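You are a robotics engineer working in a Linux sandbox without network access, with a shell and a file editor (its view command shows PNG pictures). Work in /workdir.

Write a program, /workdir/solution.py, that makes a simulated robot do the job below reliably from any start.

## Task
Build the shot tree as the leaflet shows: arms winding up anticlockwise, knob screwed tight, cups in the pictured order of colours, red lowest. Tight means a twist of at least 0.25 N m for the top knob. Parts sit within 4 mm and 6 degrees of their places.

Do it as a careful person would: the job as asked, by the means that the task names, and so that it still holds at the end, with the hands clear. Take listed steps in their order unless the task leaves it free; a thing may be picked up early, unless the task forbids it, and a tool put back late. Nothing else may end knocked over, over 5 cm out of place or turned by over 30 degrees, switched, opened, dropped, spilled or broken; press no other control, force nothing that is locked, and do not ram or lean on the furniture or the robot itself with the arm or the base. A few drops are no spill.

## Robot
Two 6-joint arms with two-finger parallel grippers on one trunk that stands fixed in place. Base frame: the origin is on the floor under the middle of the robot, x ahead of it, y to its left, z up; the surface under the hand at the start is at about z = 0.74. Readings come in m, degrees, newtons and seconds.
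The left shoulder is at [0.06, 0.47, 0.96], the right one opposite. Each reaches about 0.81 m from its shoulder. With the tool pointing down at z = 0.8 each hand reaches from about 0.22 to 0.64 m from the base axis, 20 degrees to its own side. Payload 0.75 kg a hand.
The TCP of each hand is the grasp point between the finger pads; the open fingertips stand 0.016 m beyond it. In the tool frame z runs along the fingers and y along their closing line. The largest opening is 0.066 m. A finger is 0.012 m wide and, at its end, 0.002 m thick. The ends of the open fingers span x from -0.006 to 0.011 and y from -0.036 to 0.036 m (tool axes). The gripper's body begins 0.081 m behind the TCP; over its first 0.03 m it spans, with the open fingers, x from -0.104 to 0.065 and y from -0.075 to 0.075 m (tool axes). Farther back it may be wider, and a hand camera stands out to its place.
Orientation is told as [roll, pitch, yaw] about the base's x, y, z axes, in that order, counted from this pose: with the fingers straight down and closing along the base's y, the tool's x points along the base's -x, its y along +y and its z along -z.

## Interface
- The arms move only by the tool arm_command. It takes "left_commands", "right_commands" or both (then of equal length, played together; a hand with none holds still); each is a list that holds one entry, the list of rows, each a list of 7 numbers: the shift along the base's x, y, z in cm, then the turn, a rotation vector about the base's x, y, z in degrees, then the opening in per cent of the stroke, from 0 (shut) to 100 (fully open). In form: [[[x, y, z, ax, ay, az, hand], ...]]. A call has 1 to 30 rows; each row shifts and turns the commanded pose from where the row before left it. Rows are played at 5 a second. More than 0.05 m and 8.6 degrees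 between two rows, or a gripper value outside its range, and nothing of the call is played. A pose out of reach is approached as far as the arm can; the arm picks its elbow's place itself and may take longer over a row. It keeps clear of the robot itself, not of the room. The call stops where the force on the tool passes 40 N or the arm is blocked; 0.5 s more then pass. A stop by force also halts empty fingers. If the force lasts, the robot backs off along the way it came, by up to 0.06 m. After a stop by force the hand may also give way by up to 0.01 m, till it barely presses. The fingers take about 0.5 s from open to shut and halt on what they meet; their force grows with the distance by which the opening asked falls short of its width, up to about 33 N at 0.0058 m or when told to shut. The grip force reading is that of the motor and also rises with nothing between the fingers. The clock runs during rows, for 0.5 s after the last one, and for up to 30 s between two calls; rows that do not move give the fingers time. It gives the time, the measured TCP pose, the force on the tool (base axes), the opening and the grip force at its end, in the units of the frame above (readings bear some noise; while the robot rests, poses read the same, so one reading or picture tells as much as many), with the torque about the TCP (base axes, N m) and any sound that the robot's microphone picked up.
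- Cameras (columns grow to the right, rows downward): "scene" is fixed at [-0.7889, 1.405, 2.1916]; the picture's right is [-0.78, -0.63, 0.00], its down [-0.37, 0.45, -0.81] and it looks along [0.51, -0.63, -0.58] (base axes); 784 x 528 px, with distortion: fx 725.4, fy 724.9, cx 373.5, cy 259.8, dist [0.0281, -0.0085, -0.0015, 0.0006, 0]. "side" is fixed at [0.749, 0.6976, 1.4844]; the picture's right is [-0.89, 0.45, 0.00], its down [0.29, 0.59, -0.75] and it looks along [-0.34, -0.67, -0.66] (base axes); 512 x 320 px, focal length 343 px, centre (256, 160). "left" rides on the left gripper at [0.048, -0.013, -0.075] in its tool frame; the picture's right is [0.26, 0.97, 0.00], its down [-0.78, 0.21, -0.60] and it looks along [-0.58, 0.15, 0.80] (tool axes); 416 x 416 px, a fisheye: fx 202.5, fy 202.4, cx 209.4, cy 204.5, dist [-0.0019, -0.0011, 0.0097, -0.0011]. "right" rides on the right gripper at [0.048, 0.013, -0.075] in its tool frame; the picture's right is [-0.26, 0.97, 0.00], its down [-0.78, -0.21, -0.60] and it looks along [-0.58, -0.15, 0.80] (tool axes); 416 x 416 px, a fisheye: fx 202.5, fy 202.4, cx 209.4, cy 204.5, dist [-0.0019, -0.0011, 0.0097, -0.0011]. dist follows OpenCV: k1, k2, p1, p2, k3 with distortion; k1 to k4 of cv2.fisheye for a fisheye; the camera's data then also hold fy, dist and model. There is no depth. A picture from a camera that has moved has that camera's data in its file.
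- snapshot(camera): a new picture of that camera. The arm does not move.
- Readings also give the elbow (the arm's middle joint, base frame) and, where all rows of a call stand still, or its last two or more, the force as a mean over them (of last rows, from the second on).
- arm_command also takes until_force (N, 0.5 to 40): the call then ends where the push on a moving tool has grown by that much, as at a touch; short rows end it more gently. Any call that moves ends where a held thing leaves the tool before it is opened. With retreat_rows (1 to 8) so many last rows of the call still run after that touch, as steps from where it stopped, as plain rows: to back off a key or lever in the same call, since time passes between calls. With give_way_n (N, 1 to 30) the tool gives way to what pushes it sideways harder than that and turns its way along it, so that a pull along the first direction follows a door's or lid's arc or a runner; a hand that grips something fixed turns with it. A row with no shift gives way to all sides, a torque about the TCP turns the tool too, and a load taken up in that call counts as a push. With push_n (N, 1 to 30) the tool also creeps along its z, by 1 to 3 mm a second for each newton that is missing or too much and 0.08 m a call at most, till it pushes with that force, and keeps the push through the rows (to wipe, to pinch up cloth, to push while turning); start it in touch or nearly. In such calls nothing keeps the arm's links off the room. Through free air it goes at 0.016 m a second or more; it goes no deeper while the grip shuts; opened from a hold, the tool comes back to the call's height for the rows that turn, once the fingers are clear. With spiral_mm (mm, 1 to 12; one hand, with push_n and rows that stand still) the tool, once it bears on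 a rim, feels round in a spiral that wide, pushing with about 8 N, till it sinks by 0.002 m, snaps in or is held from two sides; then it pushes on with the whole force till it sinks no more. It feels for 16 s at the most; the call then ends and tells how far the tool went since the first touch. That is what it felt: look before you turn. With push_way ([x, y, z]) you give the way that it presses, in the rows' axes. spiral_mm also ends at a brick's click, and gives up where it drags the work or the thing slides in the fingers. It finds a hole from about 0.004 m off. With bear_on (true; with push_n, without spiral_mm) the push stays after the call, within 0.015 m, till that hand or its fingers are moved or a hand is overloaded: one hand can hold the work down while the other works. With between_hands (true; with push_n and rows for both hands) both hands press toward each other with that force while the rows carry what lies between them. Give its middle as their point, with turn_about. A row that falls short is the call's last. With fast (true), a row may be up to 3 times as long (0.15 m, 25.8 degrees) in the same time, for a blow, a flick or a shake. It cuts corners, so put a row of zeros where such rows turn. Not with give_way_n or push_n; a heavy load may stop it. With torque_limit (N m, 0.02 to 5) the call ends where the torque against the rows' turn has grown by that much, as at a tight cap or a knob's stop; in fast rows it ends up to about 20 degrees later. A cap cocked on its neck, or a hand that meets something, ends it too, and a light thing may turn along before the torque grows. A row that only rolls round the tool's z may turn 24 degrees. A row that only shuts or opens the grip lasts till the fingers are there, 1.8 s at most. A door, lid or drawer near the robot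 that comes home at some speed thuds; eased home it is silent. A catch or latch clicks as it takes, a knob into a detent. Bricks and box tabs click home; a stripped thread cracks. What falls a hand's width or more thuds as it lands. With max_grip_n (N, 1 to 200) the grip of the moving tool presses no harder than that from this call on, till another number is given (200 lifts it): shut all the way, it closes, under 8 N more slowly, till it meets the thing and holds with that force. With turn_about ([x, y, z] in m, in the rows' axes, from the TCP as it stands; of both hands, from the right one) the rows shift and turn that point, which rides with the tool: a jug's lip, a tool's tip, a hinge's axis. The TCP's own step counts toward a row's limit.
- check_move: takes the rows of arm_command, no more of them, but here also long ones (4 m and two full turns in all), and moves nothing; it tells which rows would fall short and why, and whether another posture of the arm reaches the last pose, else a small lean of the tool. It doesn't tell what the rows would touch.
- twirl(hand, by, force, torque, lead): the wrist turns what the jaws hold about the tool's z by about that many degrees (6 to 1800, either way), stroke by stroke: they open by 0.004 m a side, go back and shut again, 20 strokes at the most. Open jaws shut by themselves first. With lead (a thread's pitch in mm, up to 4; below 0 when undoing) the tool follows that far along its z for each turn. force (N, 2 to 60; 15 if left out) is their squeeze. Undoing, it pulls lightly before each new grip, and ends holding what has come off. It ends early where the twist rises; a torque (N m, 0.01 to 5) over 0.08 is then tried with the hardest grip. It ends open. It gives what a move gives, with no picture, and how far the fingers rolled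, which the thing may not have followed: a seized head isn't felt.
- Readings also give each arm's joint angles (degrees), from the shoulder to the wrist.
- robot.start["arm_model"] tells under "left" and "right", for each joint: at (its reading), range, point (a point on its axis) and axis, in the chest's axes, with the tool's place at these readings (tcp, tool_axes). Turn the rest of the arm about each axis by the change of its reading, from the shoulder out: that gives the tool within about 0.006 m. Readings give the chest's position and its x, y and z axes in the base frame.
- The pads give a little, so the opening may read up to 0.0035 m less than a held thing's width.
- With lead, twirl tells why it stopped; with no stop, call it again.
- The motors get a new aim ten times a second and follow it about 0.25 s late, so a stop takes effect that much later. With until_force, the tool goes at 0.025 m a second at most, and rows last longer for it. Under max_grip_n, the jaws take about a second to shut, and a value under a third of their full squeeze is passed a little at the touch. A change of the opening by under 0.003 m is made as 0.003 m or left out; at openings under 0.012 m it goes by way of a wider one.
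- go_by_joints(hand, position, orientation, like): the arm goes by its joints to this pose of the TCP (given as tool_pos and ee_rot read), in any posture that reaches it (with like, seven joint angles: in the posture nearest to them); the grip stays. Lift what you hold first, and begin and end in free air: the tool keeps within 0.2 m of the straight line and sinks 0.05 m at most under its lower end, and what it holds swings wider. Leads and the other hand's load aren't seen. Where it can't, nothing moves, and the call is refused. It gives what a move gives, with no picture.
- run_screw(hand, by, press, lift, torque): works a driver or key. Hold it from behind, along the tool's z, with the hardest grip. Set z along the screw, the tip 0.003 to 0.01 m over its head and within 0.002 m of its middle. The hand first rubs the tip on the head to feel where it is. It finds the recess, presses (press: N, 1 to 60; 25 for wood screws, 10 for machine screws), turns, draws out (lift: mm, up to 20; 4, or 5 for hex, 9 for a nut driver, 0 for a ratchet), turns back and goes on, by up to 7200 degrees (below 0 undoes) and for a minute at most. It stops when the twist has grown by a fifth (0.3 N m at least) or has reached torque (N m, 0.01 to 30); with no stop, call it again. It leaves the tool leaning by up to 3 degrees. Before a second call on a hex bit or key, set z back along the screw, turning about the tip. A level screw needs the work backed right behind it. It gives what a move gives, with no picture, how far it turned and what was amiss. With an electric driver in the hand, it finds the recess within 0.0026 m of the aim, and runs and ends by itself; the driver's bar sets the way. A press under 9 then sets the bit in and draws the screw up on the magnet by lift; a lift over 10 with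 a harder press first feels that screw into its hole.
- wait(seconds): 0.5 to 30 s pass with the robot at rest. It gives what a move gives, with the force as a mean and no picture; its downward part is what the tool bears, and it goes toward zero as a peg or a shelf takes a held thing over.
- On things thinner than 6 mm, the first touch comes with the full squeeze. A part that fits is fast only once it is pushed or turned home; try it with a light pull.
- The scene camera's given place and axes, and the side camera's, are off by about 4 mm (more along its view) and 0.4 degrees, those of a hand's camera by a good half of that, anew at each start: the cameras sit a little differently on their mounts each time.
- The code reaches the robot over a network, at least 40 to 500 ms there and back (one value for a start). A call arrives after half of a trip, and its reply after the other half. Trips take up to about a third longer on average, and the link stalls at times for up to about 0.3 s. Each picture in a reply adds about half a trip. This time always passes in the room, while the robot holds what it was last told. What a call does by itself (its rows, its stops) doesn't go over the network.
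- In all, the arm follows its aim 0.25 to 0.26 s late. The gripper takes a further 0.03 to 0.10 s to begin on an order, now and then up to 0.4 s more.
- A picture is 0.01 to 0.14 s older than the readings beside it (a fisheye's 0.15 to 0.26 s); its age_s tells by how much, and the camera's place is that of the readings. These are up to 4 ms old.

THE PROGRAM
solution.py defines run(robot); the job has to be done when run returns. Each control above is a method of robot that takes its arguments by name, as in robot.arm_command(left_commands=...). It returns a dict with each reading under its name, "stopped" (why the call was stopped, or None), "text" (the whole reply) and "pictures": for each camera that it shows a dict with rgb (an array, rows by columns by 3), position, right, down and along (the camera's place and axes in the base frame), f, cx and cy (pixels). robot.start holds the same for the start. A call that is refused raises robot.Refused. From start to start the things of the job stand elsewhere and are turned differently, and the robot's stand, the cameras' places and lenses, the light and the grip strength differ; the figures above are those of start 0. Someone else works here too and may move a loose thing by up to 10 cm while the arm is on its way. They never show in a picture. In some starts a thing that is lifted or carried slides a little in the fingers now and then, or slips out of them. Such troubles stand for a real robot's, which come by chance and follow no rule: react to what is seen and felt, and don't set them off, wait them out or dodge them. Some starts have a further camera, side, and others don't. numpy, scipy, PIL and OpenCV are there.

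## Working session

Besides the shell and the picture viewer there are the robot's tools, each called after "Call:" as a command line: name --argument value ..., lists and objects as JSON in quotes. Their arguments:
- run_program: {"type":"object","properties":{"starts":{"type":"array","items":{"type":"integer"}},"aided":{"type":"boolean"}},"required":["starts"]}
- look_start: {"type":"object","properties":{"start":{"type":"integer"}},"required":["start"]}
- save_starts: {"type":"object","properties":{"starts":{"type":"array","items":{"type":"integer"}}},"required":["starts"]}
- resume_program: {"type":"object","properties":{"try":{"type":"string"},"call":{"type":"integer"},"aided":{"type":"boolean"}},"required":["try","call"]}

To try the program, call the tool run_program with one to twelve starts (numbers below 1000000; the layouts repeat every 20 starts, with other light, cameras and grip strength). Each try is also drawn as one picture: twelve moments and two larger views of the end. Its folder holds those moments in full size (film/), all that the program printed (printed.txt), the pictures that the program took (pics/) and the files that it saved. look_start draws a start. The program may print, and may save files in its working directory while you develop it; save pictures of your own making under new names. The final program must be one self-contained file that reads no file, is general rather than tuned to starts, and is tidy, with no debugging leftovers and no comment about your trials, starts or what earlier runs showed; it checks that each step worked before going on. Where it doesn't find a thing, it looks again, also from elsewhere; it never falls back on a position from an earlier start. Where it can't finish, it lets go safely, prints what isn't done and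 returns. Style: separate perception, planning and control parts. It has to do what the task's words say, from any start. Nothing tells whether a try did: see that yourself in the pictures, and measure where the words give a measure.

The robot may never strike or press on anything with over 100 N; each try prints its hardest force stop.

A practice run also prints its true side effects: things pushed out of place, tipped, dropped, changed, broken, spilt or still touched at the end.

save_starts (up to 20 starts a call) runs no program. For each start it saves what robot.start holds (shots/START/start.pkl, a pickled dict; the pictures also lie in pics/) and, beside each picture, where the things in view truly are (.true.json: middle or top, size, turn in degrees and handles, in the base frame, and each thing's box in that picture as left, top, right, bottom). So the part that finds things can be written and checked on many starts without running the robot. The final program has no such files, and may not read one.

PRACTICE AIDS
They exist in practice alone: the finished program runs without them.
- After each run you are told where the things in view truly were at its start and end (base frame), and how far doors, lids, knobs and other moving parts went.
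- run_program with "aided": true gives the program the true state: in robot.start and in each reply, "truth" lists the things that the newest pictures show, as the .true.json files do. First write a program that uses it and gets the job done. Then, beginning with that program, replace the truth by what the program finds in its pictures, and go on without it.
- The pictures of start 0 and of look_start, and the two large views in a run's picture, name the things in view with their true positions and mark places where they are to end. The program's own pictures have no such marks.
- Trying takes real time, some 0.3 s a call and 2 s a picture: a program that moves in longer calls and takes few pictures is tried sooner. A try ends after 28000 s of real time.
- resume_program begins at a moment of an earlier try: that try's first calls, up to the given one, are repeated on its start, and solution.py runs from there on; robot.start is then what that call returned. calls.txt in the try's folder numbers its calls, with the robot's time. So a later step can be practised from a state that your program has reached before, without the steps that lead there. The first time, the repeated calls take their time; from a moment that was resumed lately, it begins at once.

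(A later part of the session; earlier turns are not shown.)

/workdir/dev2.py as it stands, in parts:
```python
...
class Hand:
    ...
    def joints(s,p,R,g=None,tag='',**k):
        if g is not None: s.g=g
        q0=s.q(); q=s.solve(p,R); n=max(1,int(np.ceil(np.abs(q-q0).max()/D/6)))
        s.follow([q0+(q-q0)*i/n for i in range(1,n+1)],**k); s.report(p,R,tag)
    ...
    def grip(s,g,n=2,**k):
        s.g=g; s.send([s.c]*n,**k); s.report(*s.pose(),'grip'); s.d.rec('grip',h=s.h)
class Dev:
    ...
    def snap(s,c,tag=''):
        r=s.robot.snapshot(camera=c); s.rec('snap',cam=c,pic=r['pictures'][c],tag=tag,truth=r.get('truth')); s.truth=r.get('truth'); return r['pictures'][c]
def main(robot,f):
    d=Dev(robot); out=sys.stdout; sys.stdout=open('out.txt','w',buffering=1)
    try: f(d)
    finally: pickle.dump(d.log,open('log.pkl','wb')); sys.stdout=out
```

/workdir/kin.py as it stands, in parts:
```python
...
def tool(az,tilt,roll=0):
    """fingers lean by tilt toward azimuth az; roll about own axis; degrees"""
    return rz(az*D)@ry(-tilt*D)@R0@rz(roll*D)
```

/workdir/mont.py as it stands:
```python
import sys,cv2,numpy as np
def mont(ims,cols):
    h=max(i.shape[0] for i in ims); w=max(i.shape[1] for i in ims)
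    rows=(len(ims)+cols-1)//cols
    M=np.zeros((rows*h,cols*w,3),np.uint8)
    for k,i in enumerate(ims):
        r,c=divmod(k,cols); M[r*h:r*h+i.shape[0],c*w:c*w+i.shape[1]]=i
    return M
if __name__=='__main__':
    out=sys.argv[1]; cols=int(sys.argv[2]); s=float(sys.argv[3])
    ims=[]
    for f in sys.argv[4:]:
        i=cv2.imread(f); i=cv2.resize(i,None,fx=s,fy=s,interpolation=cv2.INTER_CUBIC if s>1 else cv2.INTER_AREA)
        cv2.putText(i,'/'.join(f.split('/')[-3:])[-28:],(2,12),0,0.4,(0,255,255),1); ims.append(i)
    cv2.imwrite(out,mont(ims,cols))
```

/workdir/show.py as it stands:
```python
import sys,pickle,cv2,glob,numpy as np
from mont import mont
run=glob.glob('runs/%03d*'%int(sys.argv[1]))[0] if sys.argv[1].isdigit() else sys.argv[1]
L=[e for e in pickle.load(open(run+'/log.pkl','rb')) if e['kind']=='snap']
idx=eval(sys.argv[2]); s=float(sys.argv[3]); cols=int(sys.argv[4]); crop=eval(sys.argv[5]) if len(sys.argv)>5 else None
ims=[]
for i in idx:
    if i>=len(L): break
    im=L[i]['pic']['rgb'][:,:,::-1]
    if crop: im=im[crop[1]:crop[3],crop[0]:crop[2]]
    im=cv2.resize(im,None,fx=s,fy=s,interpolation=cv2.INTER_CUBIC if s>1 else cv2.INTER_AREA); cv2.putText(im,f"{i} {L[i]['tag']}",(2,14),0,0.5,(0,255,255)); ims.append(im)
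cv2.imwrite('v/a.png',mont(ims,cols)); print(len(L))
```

View /workdir/v/a.png

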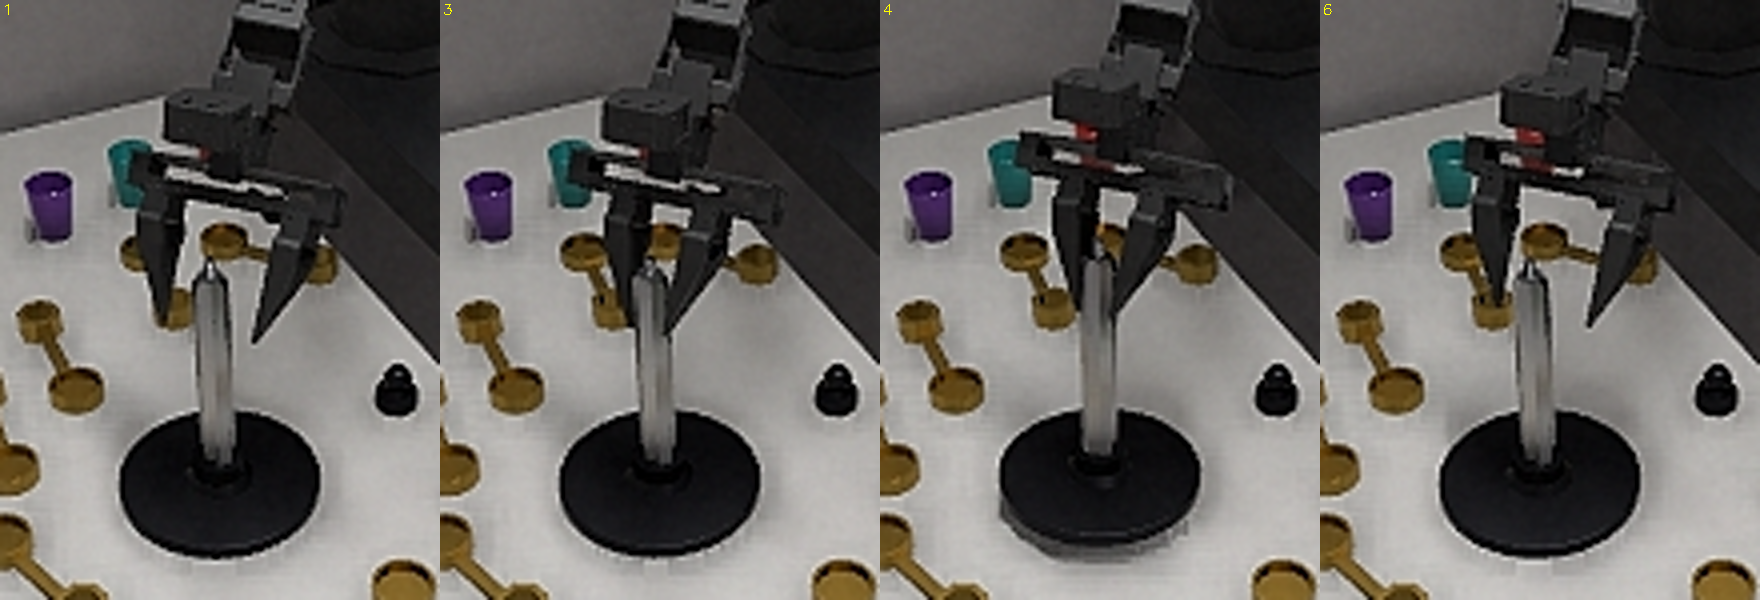

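```bash
cd /workdir; cat > solution.py <<'E'
import sys; sys.path.insert(0,'/workdir')
from dev2 import *
def f(d):
    L,R=d.H['left'],d.H['right']
    L.joints([0.2,0.3,1.0],tool(0,0))
    for H,s in ((R,-1),(L,1)):
        H.joints([0.42,s*0.28,0.95],tool(-s*70,35,150*s))
        for g in (100,70,50,30,10,0): H.grip(g,n=4); d.snap(H.h,f'g{g}')
        H.grip(100)
    R.joints([0.28,-0.12,1.0],tool(90,60,0))
    for roll in (0,90,-90):
        L.joints([0.33,0.07,0.97],tool(-90,0,roll)); d.snap('right','hand'); d.snap('side','hand')
def run(robot): main(robot,f)
E
```

```text
(no output)
```

Call:
run_program --starts '[0]'

```text
start 0: the program ran to its end; ended at 68 s after 42 calls; force stops 0; side effects: none; picture: runs/007_start0/film.png
truly, at the start (base frame, m): tree arm middle [0.305, 0.145, 0.75], turned 78.0 degrees; red shot cup middle [0.278, -0.439, 0.768], turned -15.0 degrees; tree arm middle [0.301, -0.27, 0.75], turned -52.0 degrees; orange shot cup middle [0.51, 0.302, 0.768], turned 92.0 degrees; tree arm middle [0.416, 0.19, 0.75], turned -120.0 degrees; yellow shot cup middle [0.608, -0.3, 0.768], turned 170.0 degrees; tree arm middle [0.409, -0.277, 0.75], turned -97.0 degrees; green shot cup middle [0.347, 0.368, 0.768], turned -111.0 degrees; tree arm middle [0.621, 0.022, 0.75], turned -72.0 degrees; teal shot cup middle [0.375, -0.423, 0.768], turned 168.0 degrees; tree arm middle [0.528, -0.207, 0.75], turned 90.0 degrees; blue shot cup middle [0.651, 0.315, 0.768], turned 21.0 degrees; tree arm middle [0.586, 0.186, 0.75], turned 117.0 degrees; purple shot cup middle [0.466, -0.402, 0.768], turned 168.0 degrees; tree arm middle [0.603, -0.14, 0.75], turned 86.0 degrees; pink shot cup middle [0.437, 0.42, 0.768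], turned 134.0 degrees
truly, at the end (base frame, m): tree arm middle [0.305, 0.145, 0.75], turned 78.0 degrees; red shot cup middle [0.278, -0.439, 0.768], turned -15.0 degrees; tree arm middle [0.301, -0.27, 0.75], turned -52.0 degrees; orange shot cup middle [0.51, 0.302, 0.768], turned 92.0 degrees; tree arm middle [0.416, 0.19, 0.75], turned -120.0 degrees; yellow shot cup middle [0.608, -0.3, 0.768], turned 170.0 degrees; tree arm middle [0.409, -0.277, 0.75], turned -97.0 degrees; green shot cup middle [0.347, 0.368, 0.768], turned -111.0 degrees; tree arm middle [0.621, 0.022, 0.75], turned -72.0 degrees; teal shot cup middle [0.375, -0.423, 0.768], turned 168.0 degrees; tree arm middle [0.528, -0.207, 0.75], turned 90.0 degrees; blue shot cup middle [0.651, 0.315, 0.768], turned 21.0 degrees; tree arm middle [0.586, 0.186, 0.75], turned 117.0 degrees; purple shot cup middle [0.466, -0.402, 0.768], turned 168.0 degrees; tree arm middle [0.603, -0.14, 0.75], turned 86.0 degrees; pink shot cup middle [0.437, 0.42, 0.768], turned 134.0 degrees
```

```bash
cd /workdir; python3 show.py 7 "[0,2,4,6,8,10]" 0.75 6; cp v/a.png v/b.png;  python3 show.py 7 "[12,14,16]" 1.5 3; python3 -c "
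import cv2,numpy as np
a=cv2.imread('v/a.png');b=cv2.imread('v/b.png'); a=((a/255.)**0.6*255).astype(np.uint8); cv2.imwrite('v/a.png',np.vstack([b,a]))"; grep -o "w 0.0[0-9]* [0-9.]*" runs/007_start0/out.txt | tr '\n' ' '
```

```text
18
18
w 0.066 0.0 w 0.066 0.1 w 0.066 0.0 w 0.046 0.1 w 0.033 0.0 w 0.02 0.1 w 0.006 0.0 w 0.0 25.5 w 0.066 0.1 w 0.066 0.0 w 0.066 0.1 w 0.046 0.1 w 0.033 0.0 w 0.02 0.1 w 0.006 0.1 w 0.0 26.0 w 0.066 0.1 w 0.066 0.1 w 0.066 0.0 w 0.066 0.1 w 0.066 0.0 
```

View /workdir/v/a.png

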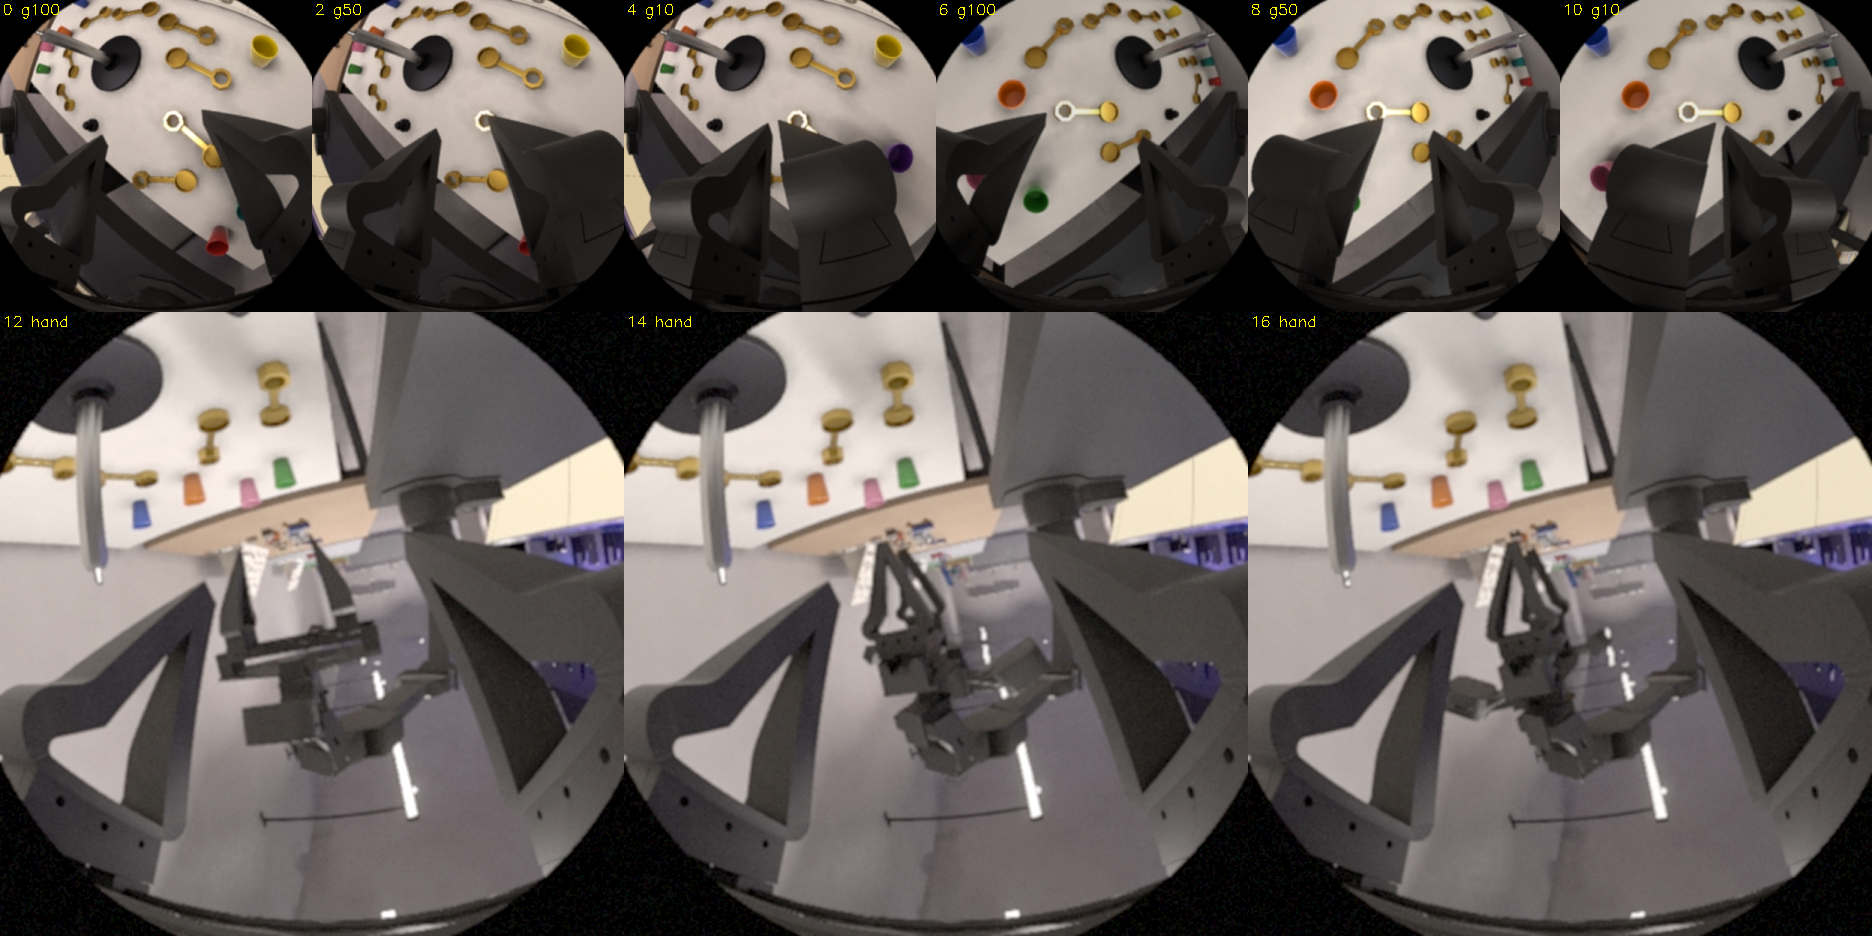

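```bash
cd /workdir; ls; wc -l *.py; cat kin.py; cat dev2.py
```

```text
__pycache__
an1.py
an2.py
an3.py
an4.py
dev.py
dev2.py
geo.py
geom.pkl
geomfit.py
kin.py
mont.py
pics
plot.py
pnp.py
postpos.py
runs
shots
show.py
solution.py
start0
up.py
v
vis.py
   13 an1.py
   13 an2.py
   40 an3.py
   29 an4.py
   43 dev.py
   66 dev2.py
   29 geo.py
   48 geomfit.py
   41 kin.py
   15 mont.py
   16 plot.py
   50 pnp.py
   17 postpos.py
   12 show.py
   13 solution.py
    6 up.py
   90 vis.py
  541 total
import numpy as np
from scipy.spatial.transform import Rotation as Rot
R0=np.diag([-1.,1,-1]); D=np.pi/180
def Rof(rpy): return Rot.from_euler('xyz',rpy,degrees=True).as_matrix()@R0
def rpyof(R): return Rot.from_matrix(R@R0).as_euler('xyz',degrees=True)
def rx(a): c,s=np.cos(a),np.sin(a); return np.array([[1,0,0],[0,c,-s],[0,s,c]])
def ry(a): c,s=np.cos(a),np.sin(a); return np.array([[c,0,s],[0,1,0],[-s,0,c]])
def rz(a): c,s=np.cos(a),np.sin(a); return np.array([[c,-s,0],[s,c,0],[0,0,1]])
def rv(w): return Rot.from_rotvec(w).as_matrix()
def logR(R): return Rot.from_matrix(R).as_rotvec()
C=np.array([[0,0,1.],[0,1,0],[-1,0,0]])
L1=np.hypot(0.3,0.05955); B1=np.arctan2(0.05955,0.3); L2=0.3; L3=0.1997
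LO=np.array([-175,-104,2,-175,-105,-175])*D; HI=np.array([175,70,178,175,126,175])*D
SG={'left':-1,'right':1}
SH={'left':np.array([0.06,0.47,0.96]),'right':np.array([0.06,-0.47,0.96])}
def canon(h,j):
    s=SG[h]; return np.array([s*j[0],j[1],j[3],s*j[4],j[5],s*j[6]])*D
def chain(h,a):
    R1=rz(a[0]); S=SH[h]; E=S+R1@np.array([np.sin(a[1]+B1),0,np.cos(a[1]+B1)])*L1
    R3=R1@ry(a[1]+a[2]-np.pi/2); W=E+R3[:,0]*L2
    R4=R3@rx(a[3]); R5=R4@ry(a[4]); R6=R5@rx(a[5]); p=W+R6[:,0]*L3
    return [S,S,E,W,W,W],[R1[:,2],R1[:,1],R1[:,1],R3[:,0],R4[:,1],R5[:,0]],p,R6@C
def fk(h,a): return chain(h,a)[2:]
def jac(h,a):
    P,A,p,R=chain(h,a); return np.array([np.r_[np.cross(x,p-o),x] for o,x in zip(P,A)]).T
def ik(h,p,R,near=None):
    W=p-R[:,2]*L3-SH[h]; a0=np.arctan2(W[1],W[0]); r=np.hypot(W[0],W[1]); d=np.hypot(r,W[2])
    if d>L1+L2-1e-4: return None
    al=np.arctan2(r,W[2])-np.arccos((L1*L1+d*d-L2*L2)/(2*L1*d)); a1=al-B1
    fa=np.arctan2(-(W[2]-L1*np.cos(al)),r-L1*np.sin(al)); a2=fa+np.pi/2-a1
    M=(rz(a0)@ry(fa)).T@R@C.T
    sol=[]
    for s in (1,-1):
        a4=s*np.arccos(np.clip(M[0,0],-1,1)); a3=np.arctan2(s*M[1,0],-s*M[2,0]); a5=np.arctan2(s*M[0,1],s*M[0,2])
        sol.append(np.array([a0,a1,a2,a3,a4,a5]))
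    if near is None: return sol[0]
    for q in sol: q[[3,5]]+=2*np.pi*np.round((near[[3,5]]-q[[3,5]])/(2*np.pi))
    return min(sol,key=lambda q:np.abs(q-near).sum())
def tool(az,tilt,roll=0):
    """fingers lean by tilt toward azimuth az; roll about own axis; degrees"""
    return rz(az*D)@ry(-tilt*D)@R0@rz(roll*D)
import pickle,sys
from kin import *
np.set_printoptions(precision=2,suppress=True,linewidth=200)
def grav(h,q,m=(0.5,1,0.05,0.0)):
    P,A,p,R=chain(h,q); t=np.zeros(6)
    for j in range(6):
        v=m[0]*(P[2]-P[j])*(j<2)+m[1]*(P[3]-P[j])*(j<3)+m[2]*R[:,2]+m[3]*R[:,0]
        t[j]=-np.cross(A[j],v)[2]
    return t
SAG=np.array([0,2.3,1.3,7,7,0])*D
def fric(h,q): return (np.array([0.16,0.5,0.4,0.16,0.27,0.25])+np.array([0,1.15,0,0,0,0])*np.abs(grav(h,q)))*D
def bias(h,q): return SAG*grav(h,q)
CAL={'right':(np.array([0.76,-0.4,1.08,-1.47,-1.73,-1.37])*D,np.zeros(3)),'left':(np.array([1.31,-0.93,1.55,-4.3,-2.15,1.24])*D,np.zeros(3))}
class Hand:
    def __init__(s,d,h):
        s.d,s.h=d,h; s.g=100; s.off,s.shift=CAL[h]; s.c=s.q()-bias(h,s.q())
    def q(s):
        r=s.d.r; return ik(s.h,np.array(r[s.h+'_tool_pos']),Rof(r[s.h+'_ee_rot']),near=canon(s.h,r[s.h+'_joint angles']))
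    def pose(s): p,R=fk(s.h,s.q()+s.off); return p+s.shift,R
    def solve(s,p,R,near=None):
        q=ik(s.h,np.array(p)-s.shift,R,near=None if near is None else near+s.off)
        assert q is not None,('unreachable',p)
        return q-s.off
    def send(s,cs,**k):
        rows=[]; p0,R0_=fk(s.h,s.c)
        for c in cs:
            p,R=fk(s.h,c); w=logR(R@R0_.T)/D; n=max(1,int(np.ceil(max(np.linalg.norm(p-p0)/0.049,np.linalg.norm(w)/8.5))))
            rows+=[list((p-p0)*100/n)+list(w/n)+[s.g]]*n; p0,R0_=p,R
        for i in range(0,len(rows),30):
            s.d.r=s.d.robot.arm_command(**{s.h+'_commands':[rows[i:i+30]]},**k)
            if s.d.r['stopped']: break
        s.c=cs[-1]
    def follow(s,qs,hold=1,relax=True,gain=0.5,**k):
        q0=s.q(); cs=[]; st=np.zeros(6)
        for q in qs:
            dq=q-q0; mv=np.abs(dq)>0.04*D; st=np.where(mv,np.sign(dq)*fric(s.h,q),st); q0=np.where(mv,q,q0); cs.append(q-bias(s.h,q)+st)
        cs+=[cs[-1]]*hold
        if relax: cs.append(qs[-1]-bias(s.h,qs[-1]))
        qa=s.q(); s.send(cs,**k); e=s.q()-qs[-1]
        s.c=s.c+e*(1 if s.d.r['stopped'] else gain)
        s.d.rec('go',h=s.h,qa=qa,qd=qs[-1],qm=s.q(),hold=hold)
        return e
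    def line(s,p,R,step=0.02,ang=6,g=None,tag='',**k):
        if g is not None: s.g=g
        p0,R0_=s.pose(); p=np.array(p,float); w=logR(R@R0_.T); n=max(1,int(np.ceil(max(np.linalg.norm(p-p0)/step,np.linalg.norm(w)/D/ang)))); q=s.q(); qs=[]
        for i in range(1,n+1): q=s.solve(p0+(p-p0)*i/n,rv(w*i/n)@R0_,q); qs.append(q)
        e=s.follow(qs,**k); s.report(p,R,tag)
    def joints(s,p,R,g=None,tag='',**k):
        if g is not None: s.g=g
        q0=s.q(); q=s.solve(p,R); n=max(1,int(np.ceil(np.abs(q-q0).max()/D/6)))
        s.follow([q0+(q-q0)*i/n for i in range(1,n+1)],**k); s.report(p,R,tag)
    def report(s,p,R,tag=''):
        pm,Rm=s.pose(); r=s.d.r
        print(tag,s.h[0],'p',pm*1000,'err',(pm-p)*1000,logR(Rm@R.T)/D,'F',r[s.h+'_ft_force'],'T',r[s.h+'_ft_torque'],'w',r[s.h+'_grip_width'],r[s.h+'_gripper_force'],r['stopped'] or '',r['time_s'],[l for l in r['text'].split('\n') if 'sound' in l or 'heard' in l] or '')
    def grip(s,g,n=2,**k):
        s.g=g; s.send([s.c]*n,**k); s.report(*s.pose(),'grip'); s.d.rec('grip',h=s.h)
class Dev:
    def __init__(s,robot):
        s.robot=robot; s.r=robot.start; s.log=[]; s.H={h:Hand(s,h) for h in SG}
    def rec(s,kind,**k): s.log.append(dict(kind=kind,r={a:b for a,b in s.r.items() if a!='pictures'},**k))
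    def snap(s,c,tag=''):
        r=s.robot.snapshot(camera=c); s.rec('snap',cam=c,pic=r['pictures'][c],tag=tag,truth=r.get('truth')); s.truth=r.get('truth'); return r['pictures'][c]
def main(robot,f):
    d=Dev(robot); out=sys.stdout; sys.stdout=open('out.txt','w',buffering=1)
    try: f(d)
    finally: pickle.dump(d.log,open('log.pkl','wb')); sys.stdout=out
```

```bash
cd /workdir; cat vis.py; cat pnp.py; cat show.py; cat solution.py
```

```text
import numpy as np, cv2
from kin import *
from scipy.ndimage import map_coordinates
class Cam:
    def __init__(s,p):
        s.rgb=p['rgb']; s.f=np.array([p['f'],p.get('fy',p['f'])]); s.c=np.array([p['cx'],p['cy']]); s.fish=p.get('model')=='fisheye'
        s.k=np.array(p.get('dist',np.zeros(5)),float)
        u,_,v=np.linalg.svd(np.array([p['right'],p['down'],p['along']],float).T); s.R=u@v; s.t=np.array(p['position'],float)
        s.img=(s.rgb.astype(np.float32)/255)**2.2
    def pc(s,c):
        if s.fish:
            r=np.hypot(c[:,0],c[:,1])+1e-12; t=np.arctan2(r,c[:,2]); k=s.k; t2=t*t
            return s.c+s.f*c[:,:2]*(t*(1+t2*(k[0]+t2*(k[1]+t2*(k[2]+t2*k[3]))))/r)[:,None]
        x,y=c[:,0]/c[:,2],c[:,1]/c[:,2]; r=x*x+y*y; k=s.k; g=1+r*(k[0]+r*(k[1]+r*k[4]))
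        return s.c+s.f*np.c_[x*g+2*k[2]*x*y+k[3]*(r+2*x*x),y*g+k[2]*(r+2*y*y)+2*k[3]*x*y]
    def proj(s,X): return s.pc((np.reshape(X,(-1,3))-s.t)@s.R)
    def rays(s,uv):
        n=(np.reshape(uv,(-1,2))-s.c)/s.f
        if s.fish:
            td=np.hypot(*n.T)+1e-12; t=td; k=s.k
            for _ in range(6): t2=t*t; t=td/(1+t2*(k[0]+t2*(k[1]+t2*(k[2]+t2*k[3]))))
            d=np.c_[n*(np.sin(t)/td)[:,None],np.cos(t)]
        else:
            n=cv2.undistortPoints(n.reshape(-1,1,2),np.eye(3),s.k)[:,0]; d=np.c_[n,np.ones(len(n))]; d/=np.linalg.norm(d,axis=1)[:,None]
        return d@s.R.T
    def onz(s,uv,z):
        d=s.rays(uv); return s.t+d*((z-s.t[2])/d[:,2])[:,None]
def ngon(n,r,z,x=0,ph=0):
    a=(np.arange(n)+ph)*2*np.pi/n; return np.c_[x+r*np.cos(a),r*np.sin(a),np.full(n,z)]
def octa(af,z): return ngon(8,af/np.cos(np.pi/8),z,ph=0.5)
def box(x0,x1,w,z0,z1): return np.array([[x,y,z] for x in (x0,x1) for y in (-w,w) for z in (z0,z1)])
def lathe(*rz,x=0,n=32): return np.vstack([ngon(n,r,z,x) for r,z in rz])
def outline(pieces,eye,step,holes=()):
    """samples on the outer outline: (piece, i, j, w), with outward normals"""
    V=np.vstack(list(pieces)+[h for H in holes for h in H]); ax=V.mean(0)-eye; dist=np.linalg.norm(ax)
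    dirs=V-eye; dirs/=np.linalg.norm(dirs,axis=1)[:,None]; ax=dirs.mean(0); ax/=np.linalg.norm(ax)
    e1=np.cross(ax,[0.3,0.5,0.8]); e1/=np.linalg.norm(e1); B=np.array([e1,np.cross(ax,e1),ax])
    def flat(X): c=(X-eye)@B.T; return c[:,:2]/np.maximum(c[:,2:],1e-4)
    U=flat(V); off=0; hulls=[]
    for P in list(pieces)+[h for H in holes for h in H]:
        hulls.append(off+cv2.convexHull((U[off:off+len(P)]*1000).astype(np.float32),returnPoints=False)[:,0]); off+=len(P)
    def depth(u,H):
        a=U[H]; e=np.roll(a,-1,0)-a; n=np.c_[e[:,1],-e[:,0]]; n/=np.linalg.norm(n,axis=1)[:,None]+1e-12
        return (np.einsum('ij,ij->i',a,n)[None]-u@n.T).min(1)
    I=[];J=[];W=[];S=[];Pc=[]
    for k,H in enumerate(hulls):
        H2=np.roll(H,-1); l=np.arccos(np.clip((dirs[H]*dirs[H2]).sum(1),-1,1)); cum=np.r_[0,np.cumsum(l)]
        t=np.arange(step/2,cum[-1],step); e=np.searchsorted(cum,t)-1; w=(t-cum[e])/l[e]
        u=flat(V[H[e]]*(1-w)[:,None]+V[H2[e]]*w[:,None]); keep=np.ones(len(u),bool)
        if k<len(pieces):
            for m in range(len(pieces)):
                if m!=k: keep&=depth(u,hulls[m])<-0.5*step
        else:
            o=len(pieces)+((k-len(pieces))^1); keep&=depth(u,hulls[o])>0.5*step
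        I+=[H[e][keep]];J+=[H2[e][keep]];W+=[w[keep]];S+=[np.full(keep.sum(),1 if k<len(pieces) else -1)];Pc+=[np.full(keep.sum(),k)]
    I,J,W,S,Pc=map(np.concatenate,(I,J,W,S,Pc))
    X=V[I]*(1-W)[:,None]+V[J]*W[:,None]; N=np.cross(V[J]-V[I],X-eye); N*=(S/np.linalg.norm(N,axis=1))[:,None]
    return dict(X=X,N=N,I=I,J=J,W=W,piece=Pc)
def allv(sh): return np.vstack(list(sh[0])+[h for H in sh[1] for h in H])
def edges(cam,feat,uv,n,rng,ok=None):
    """feat falls from inside to outside"""
    t=np.arange(-rng-1,rng+1.01,0.5); P=uv[:,None]+n[:,None]*t[None,:,None]; tang=np.c_[-n[:,1],n[:,0]]
    prof=sum(cv2.remap(feat,(P+tang[:,None]*o).astype(np.float32),None,cv2.INTER_LINEAR) for o in (-0.7,0.7))/2
    g=(prof[:,:-4]+prof[:,1:-3]-prof[:,3:-1]-prof[:,4:])/3; tt=t[2:-2]
    if g.ndim==3: g=np.linalg.norm(g,axis=2)
    k=np.argmax(g*np.exp(-0.5*(tt/rng)**2*0.7),1); r=np.arange(len(k))
    for _ in range(2):
        k=np.clip(k,1,len(tt)-2); k=k+np.argmax(np.c_[g[r,k-1],g[r,k],g[r,k+1]],1)-1
    good=(k>0)&(k<len(tt)-1); k=np.clip(k,1,len(tt)-2); a,b,c=g[r,k-1],g[r,k],g[r,k+1]
    d=tt[k]+0.5*np.clip(0.5*(a-c)/np.minimum(a-2*b+c,-1e-6),-1,1)
    if ok is not None:
        q=np.round(uv+n*d[:,None]).astype(int); ins=(q>=0).all(1)&(q[:,0]<ok.shape[1])&(q[:,1]<ok.shape[0]); good&=ins; good[ins]&=ok[q[ins,1],q[ins,0]]
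    return d,np.where(good,b,0)
GEO=dict(ao=0.018,ai=0.0122,ah=0.021,L=0.098,dr=0.023,dz0=0.0,dz1=0.0135,bw=0.0058,bz0=0.0,bz1=0.008,c0=0.017,c1=0.0224,ch=0.056,
         br=0.078,bh=0.012,pa=0.012,pz=0.194,pa2=0.009,pz2=0.2,sr=0.003,sz=0.214,kr=0.018,kh=0.013,k2=0.013,kz2=0.0245,k3=0.007,kz3=0.037)
def arm_shape(g=GEO): return [np.vstack([octa(g['ao'],0),octa(g['ao'],g['ah'])]),box(g['ao'],g['L']-g['dr']+0.001,g['bw'],g['bz0'],g['bz1']),lathe((g['dr'],g['dz0']),(g['dr'],g['dz1']),x=g['L'])],[(octa(g['ai'],0),octa(g['ai'],g['ah']))]
def cup_shape(g=GEO): return [lathe((g['c0'],0),(g['c1'],g['ch']))],[]
def tree_shape(g=GEO): return [lathe((g['br'],0),(g['br'],g['bh']),n=64),np.vstack([octa(g['pa'],g['bh']),octa(g['pa'],g['pz']),octa(g['pa2'],g['pz2'])]),lathe((g['sr'],g['pz2']),(g['sr'],g['sz']),n=16)],[]
def knob_shape(g=GEO): return [lathe((g['kr'],0),(g['kr'],g['kh'])),lathe((g['k2']*0.6,g['kh']),(g['k2'],g['kz2']),(g['k3'],g['kz3']))],[]
def samples(cam,shape,R,t,px=3):
    o=outline(shape[0],R.T@(cam.t-t),px/cam.f[0],shape[1]); X=o['X']@R.T+t; uv=cam.proj(X); n=cam.proj(X+o['N']@R.T*1e-4)-uv
    o.update(uv=uv,n=n/np.linalg.norm(n,axis=1)[:,None],Xw=X); return o
def chroma(cam):
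    im=cam.img; v=im.mean(2); sel=v>np.percentile(v,75); w=np.median(im[sel],0); cam.white=w; x=im/w; m=x.mean(2,keepdims=True)
    return np.linalg.norm(x-m,axis=2).astype(np.float32),x
def draw(cam,pts,s=2,img=None,col=(0,255,0)):
    if img is None: img=cv2.resize(cam.rgb[:,:,::-1],None,fx=s,fy=s,interpolation=cv2.INTER_CUBIC)
    for p in pts:
        if np.abs(p).max()<3000: cv2.circle(img,(int(round((p[0]+.5)*s-.5)),int(round((p[1]+.5)*s-.5))),0 if s<3 else 1,col,-1)
    return img
import pickle,sys,json,glob
from vis import *
from mont import mont
np.set_printoptions(precision=2,suppress=True,linewidth=200)
def truth(s):
    T={}
    for c in ['scene','side','left','right']:
        for t in json.load(open(f'shots/{s}/pics/000_{c}.true.json'))['things']: T[tuple(t['centre'])]=t
    O=[]
    for t in T.values():
        R=rz(t['yaw']*D); c=np.array(t['centre'][:2]+[0.74])
        O.append(('arm',R,c-R[:,0]*(0.0695-0.018)) if 'arm' in t['name'] else ('cup',np.eye(3),c))
    return O
def fingermask(L,h):
    m=np.percentile(np.array([e['pic']['rgb'].max(2) for e in L if e['cam']==h]),90,axis=0)
    return cv2.erode((m>75).astype(np.uint8),np.ones((7,7)))>0
def pnp(cam,O,ok):
    ch,x=chroma(cam); SHP={'arm':arm_shape(),'cup':cup_shape()}
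    pts=np.vstack([(np.array([[x,0,0.01] for x in (-0.014,0.014,0.035,0.055,0.085,0.098,0.11)]) if k=='arm' else np.array([[0,0,z] for z in (0.01,0.03,0.05)]))@R.T+t for k,R,t in O])
    bl=cv2.GaussianBlur(np.minimum(ch,0.3),(0,0),2)*ok; best=(-1,)
    for a in np.arange(-11,11.1,0.7):
        for b in np.arange(-11,11.1,0.7):
            for c in (-8,-4,0,4,8):
                R=cam.R@rv(np.array([a,b,c])*D); uv=cam.pc((pts-cam.t)@R); sc=map_coordinates(bl,uv.T[::-1],order=1).sum()
                if sc>best[0]: best=(sc,R)
    cam.R=best[1]; feat=np.dstack([x-x.mean(2,keepdims=True),0.3*x.mean(2)]).astype(np.float32)
    for rng in (8,6,4,3,2,2):
        S=[samples(cam,SHP[k],R,t) for k,R,t in O if np.arccos((t-cam.t)@cam.R[:,2]/np.linalg.norm(t-cam.t))<1.2]
        X,uv,n=[np.vstack([s[k] for s in S]) for k in ('Xw','uv','n')]
        d,st=edges(cam,ch if rng>4 else feat,uv,n,rng,ok); g=st>0.02; X,n,m=X[g],n[g],(uv+n*d[:,None])[g]
        for it in range(5):
            def res(x): return ((cam.pc((X-cam.t-x[:3])@(rv(x[3:6])@cam.R))-m)*n).sum(1)
            r=res(np.zeros(6)); J=np.array([(res(e*1e-5)-r)/1e-5 for e in np.eye(6)]).T; w=1/(1+(r/(rng/4))**2)
            H=J.T@(J*w[:,None])+np.diag([1e3]*3+[10]*3); x=-np.linalg.solve(H,J.T@(w*r)); cam.t=cam.t+x[:3]; cam.R=rv(x[3:])@cam.R
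    return uv,np.median(np.abs(r)),len(r),np.linalg.inv(H)
if __name__=='__main__':
  for run in sys.argv[1:]:
    L=[e for e in pickle.load(open(run+'/log.pkl','rb')) if e['kind']=='snap']; O=truth(int(run.split('start')[1])%20); out=[]; ims=[]
    FM={h:fingermask(L,h) for h in SG if any(e['cam']==h for e in L)}
    for i,e in enumerate(L):
        h=e['cam']
        if h not in SG: continue
        cam=Cam(e['pic']); Rr,tr=cam.R.copy(),cam.t.copy()
        try: uv,med,n,Cov=pnp(cam,O,FM[h])
        except Exception as ex: print(i,ex); continue
        p,R=np.array(e['r'][h+'_tool_pos']),Rof(e['r'][h+'_ee_rot']); dR=cam.R@Rr.T; pt=cam.t+dR@(p-tr)
        out.append(dict(i=i,h=h,q=canon(h,e['r'][h+'_joint angles']),p=p,Rt=R,Rr=Rr,tr=tr,R=cam.R,t=cam.t,med=med,n=n,cov=Cov))
        if i%400==399: print(i,h,'rot',logR(dR)/D,'tcp',(pt-p)*1000,'med %.2f'%med,n,'sd',np.sqrt(np.diag(Cov))[:3]*1000)
        ims.append(draw(cam,uv))
    pickle.dump(out,open(run+'/pnp.pkl','wb')); cv2.imwrite('v/a.png',mont(ims[:8:4],2))
import sys,pickle,cv2,glob,numpy as np
from mont import mont
run=glob.glob('runs/%03d*'%int(sys.argv[1]))[0] if sys.argv[1].isdigit() else sys.argv[1]
L=[e for e in pickle.load(open(run+'/log.pkl','rb')) if e['kind']=='snap']
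idx=eval(sys.argv[2]); s=float(sys.argv[3]); cols=int(sys.argv[4]); crop=eval(sys.argv[5]) if len(sys.argv)>5 else None
ims=[]
for i in idx:
    if i>=len(L): break
    im=L[i]['pic']['rgb'][:,:,::-1]
    if crop: im=im[crop[1]:crop[3],crop[0]:crop[2]]
    im=cv2.resize(im,None,fx=s,fy=s,interpolation=cv2.INTER_CUBIC if s>1 else cv2.INTER_AREA); cv2.putText(im,f"{i} {L[i]['tag']}",(2,14),0,0.5,(0,255,255)); ims.append(im)
cv2.imwrite('v/a.png',mont(ims,cols)); print(len(L))
import sys; sys.path.insert(0,'/workdir')
from dev2 import *
def f(d):
    L,R=d.H['left'],d.H['right']
    L.joints([0.2,0.3,1.0],tool(0,0))
    for H,s in ((R,-1),(L,1)):
        H.joints([0.42,s*0.28,0.95],tool(-s*70,35,150*s))
        for g in (100,70,50,30,10,0): H.grip(g,n=4); d.snap(H.h,f'g{g}')
        H.grip(100)
    R.joints([0.28,-0.12,1.0],tool(90,60,0))
    for roll in (0,90,-90):
        L.joints([0.33,0.07,0.97],tool(-90,0,roll)); d.snap('right','hand'); d.snap('side','hand')
def run(robot): main(robot,f)
```

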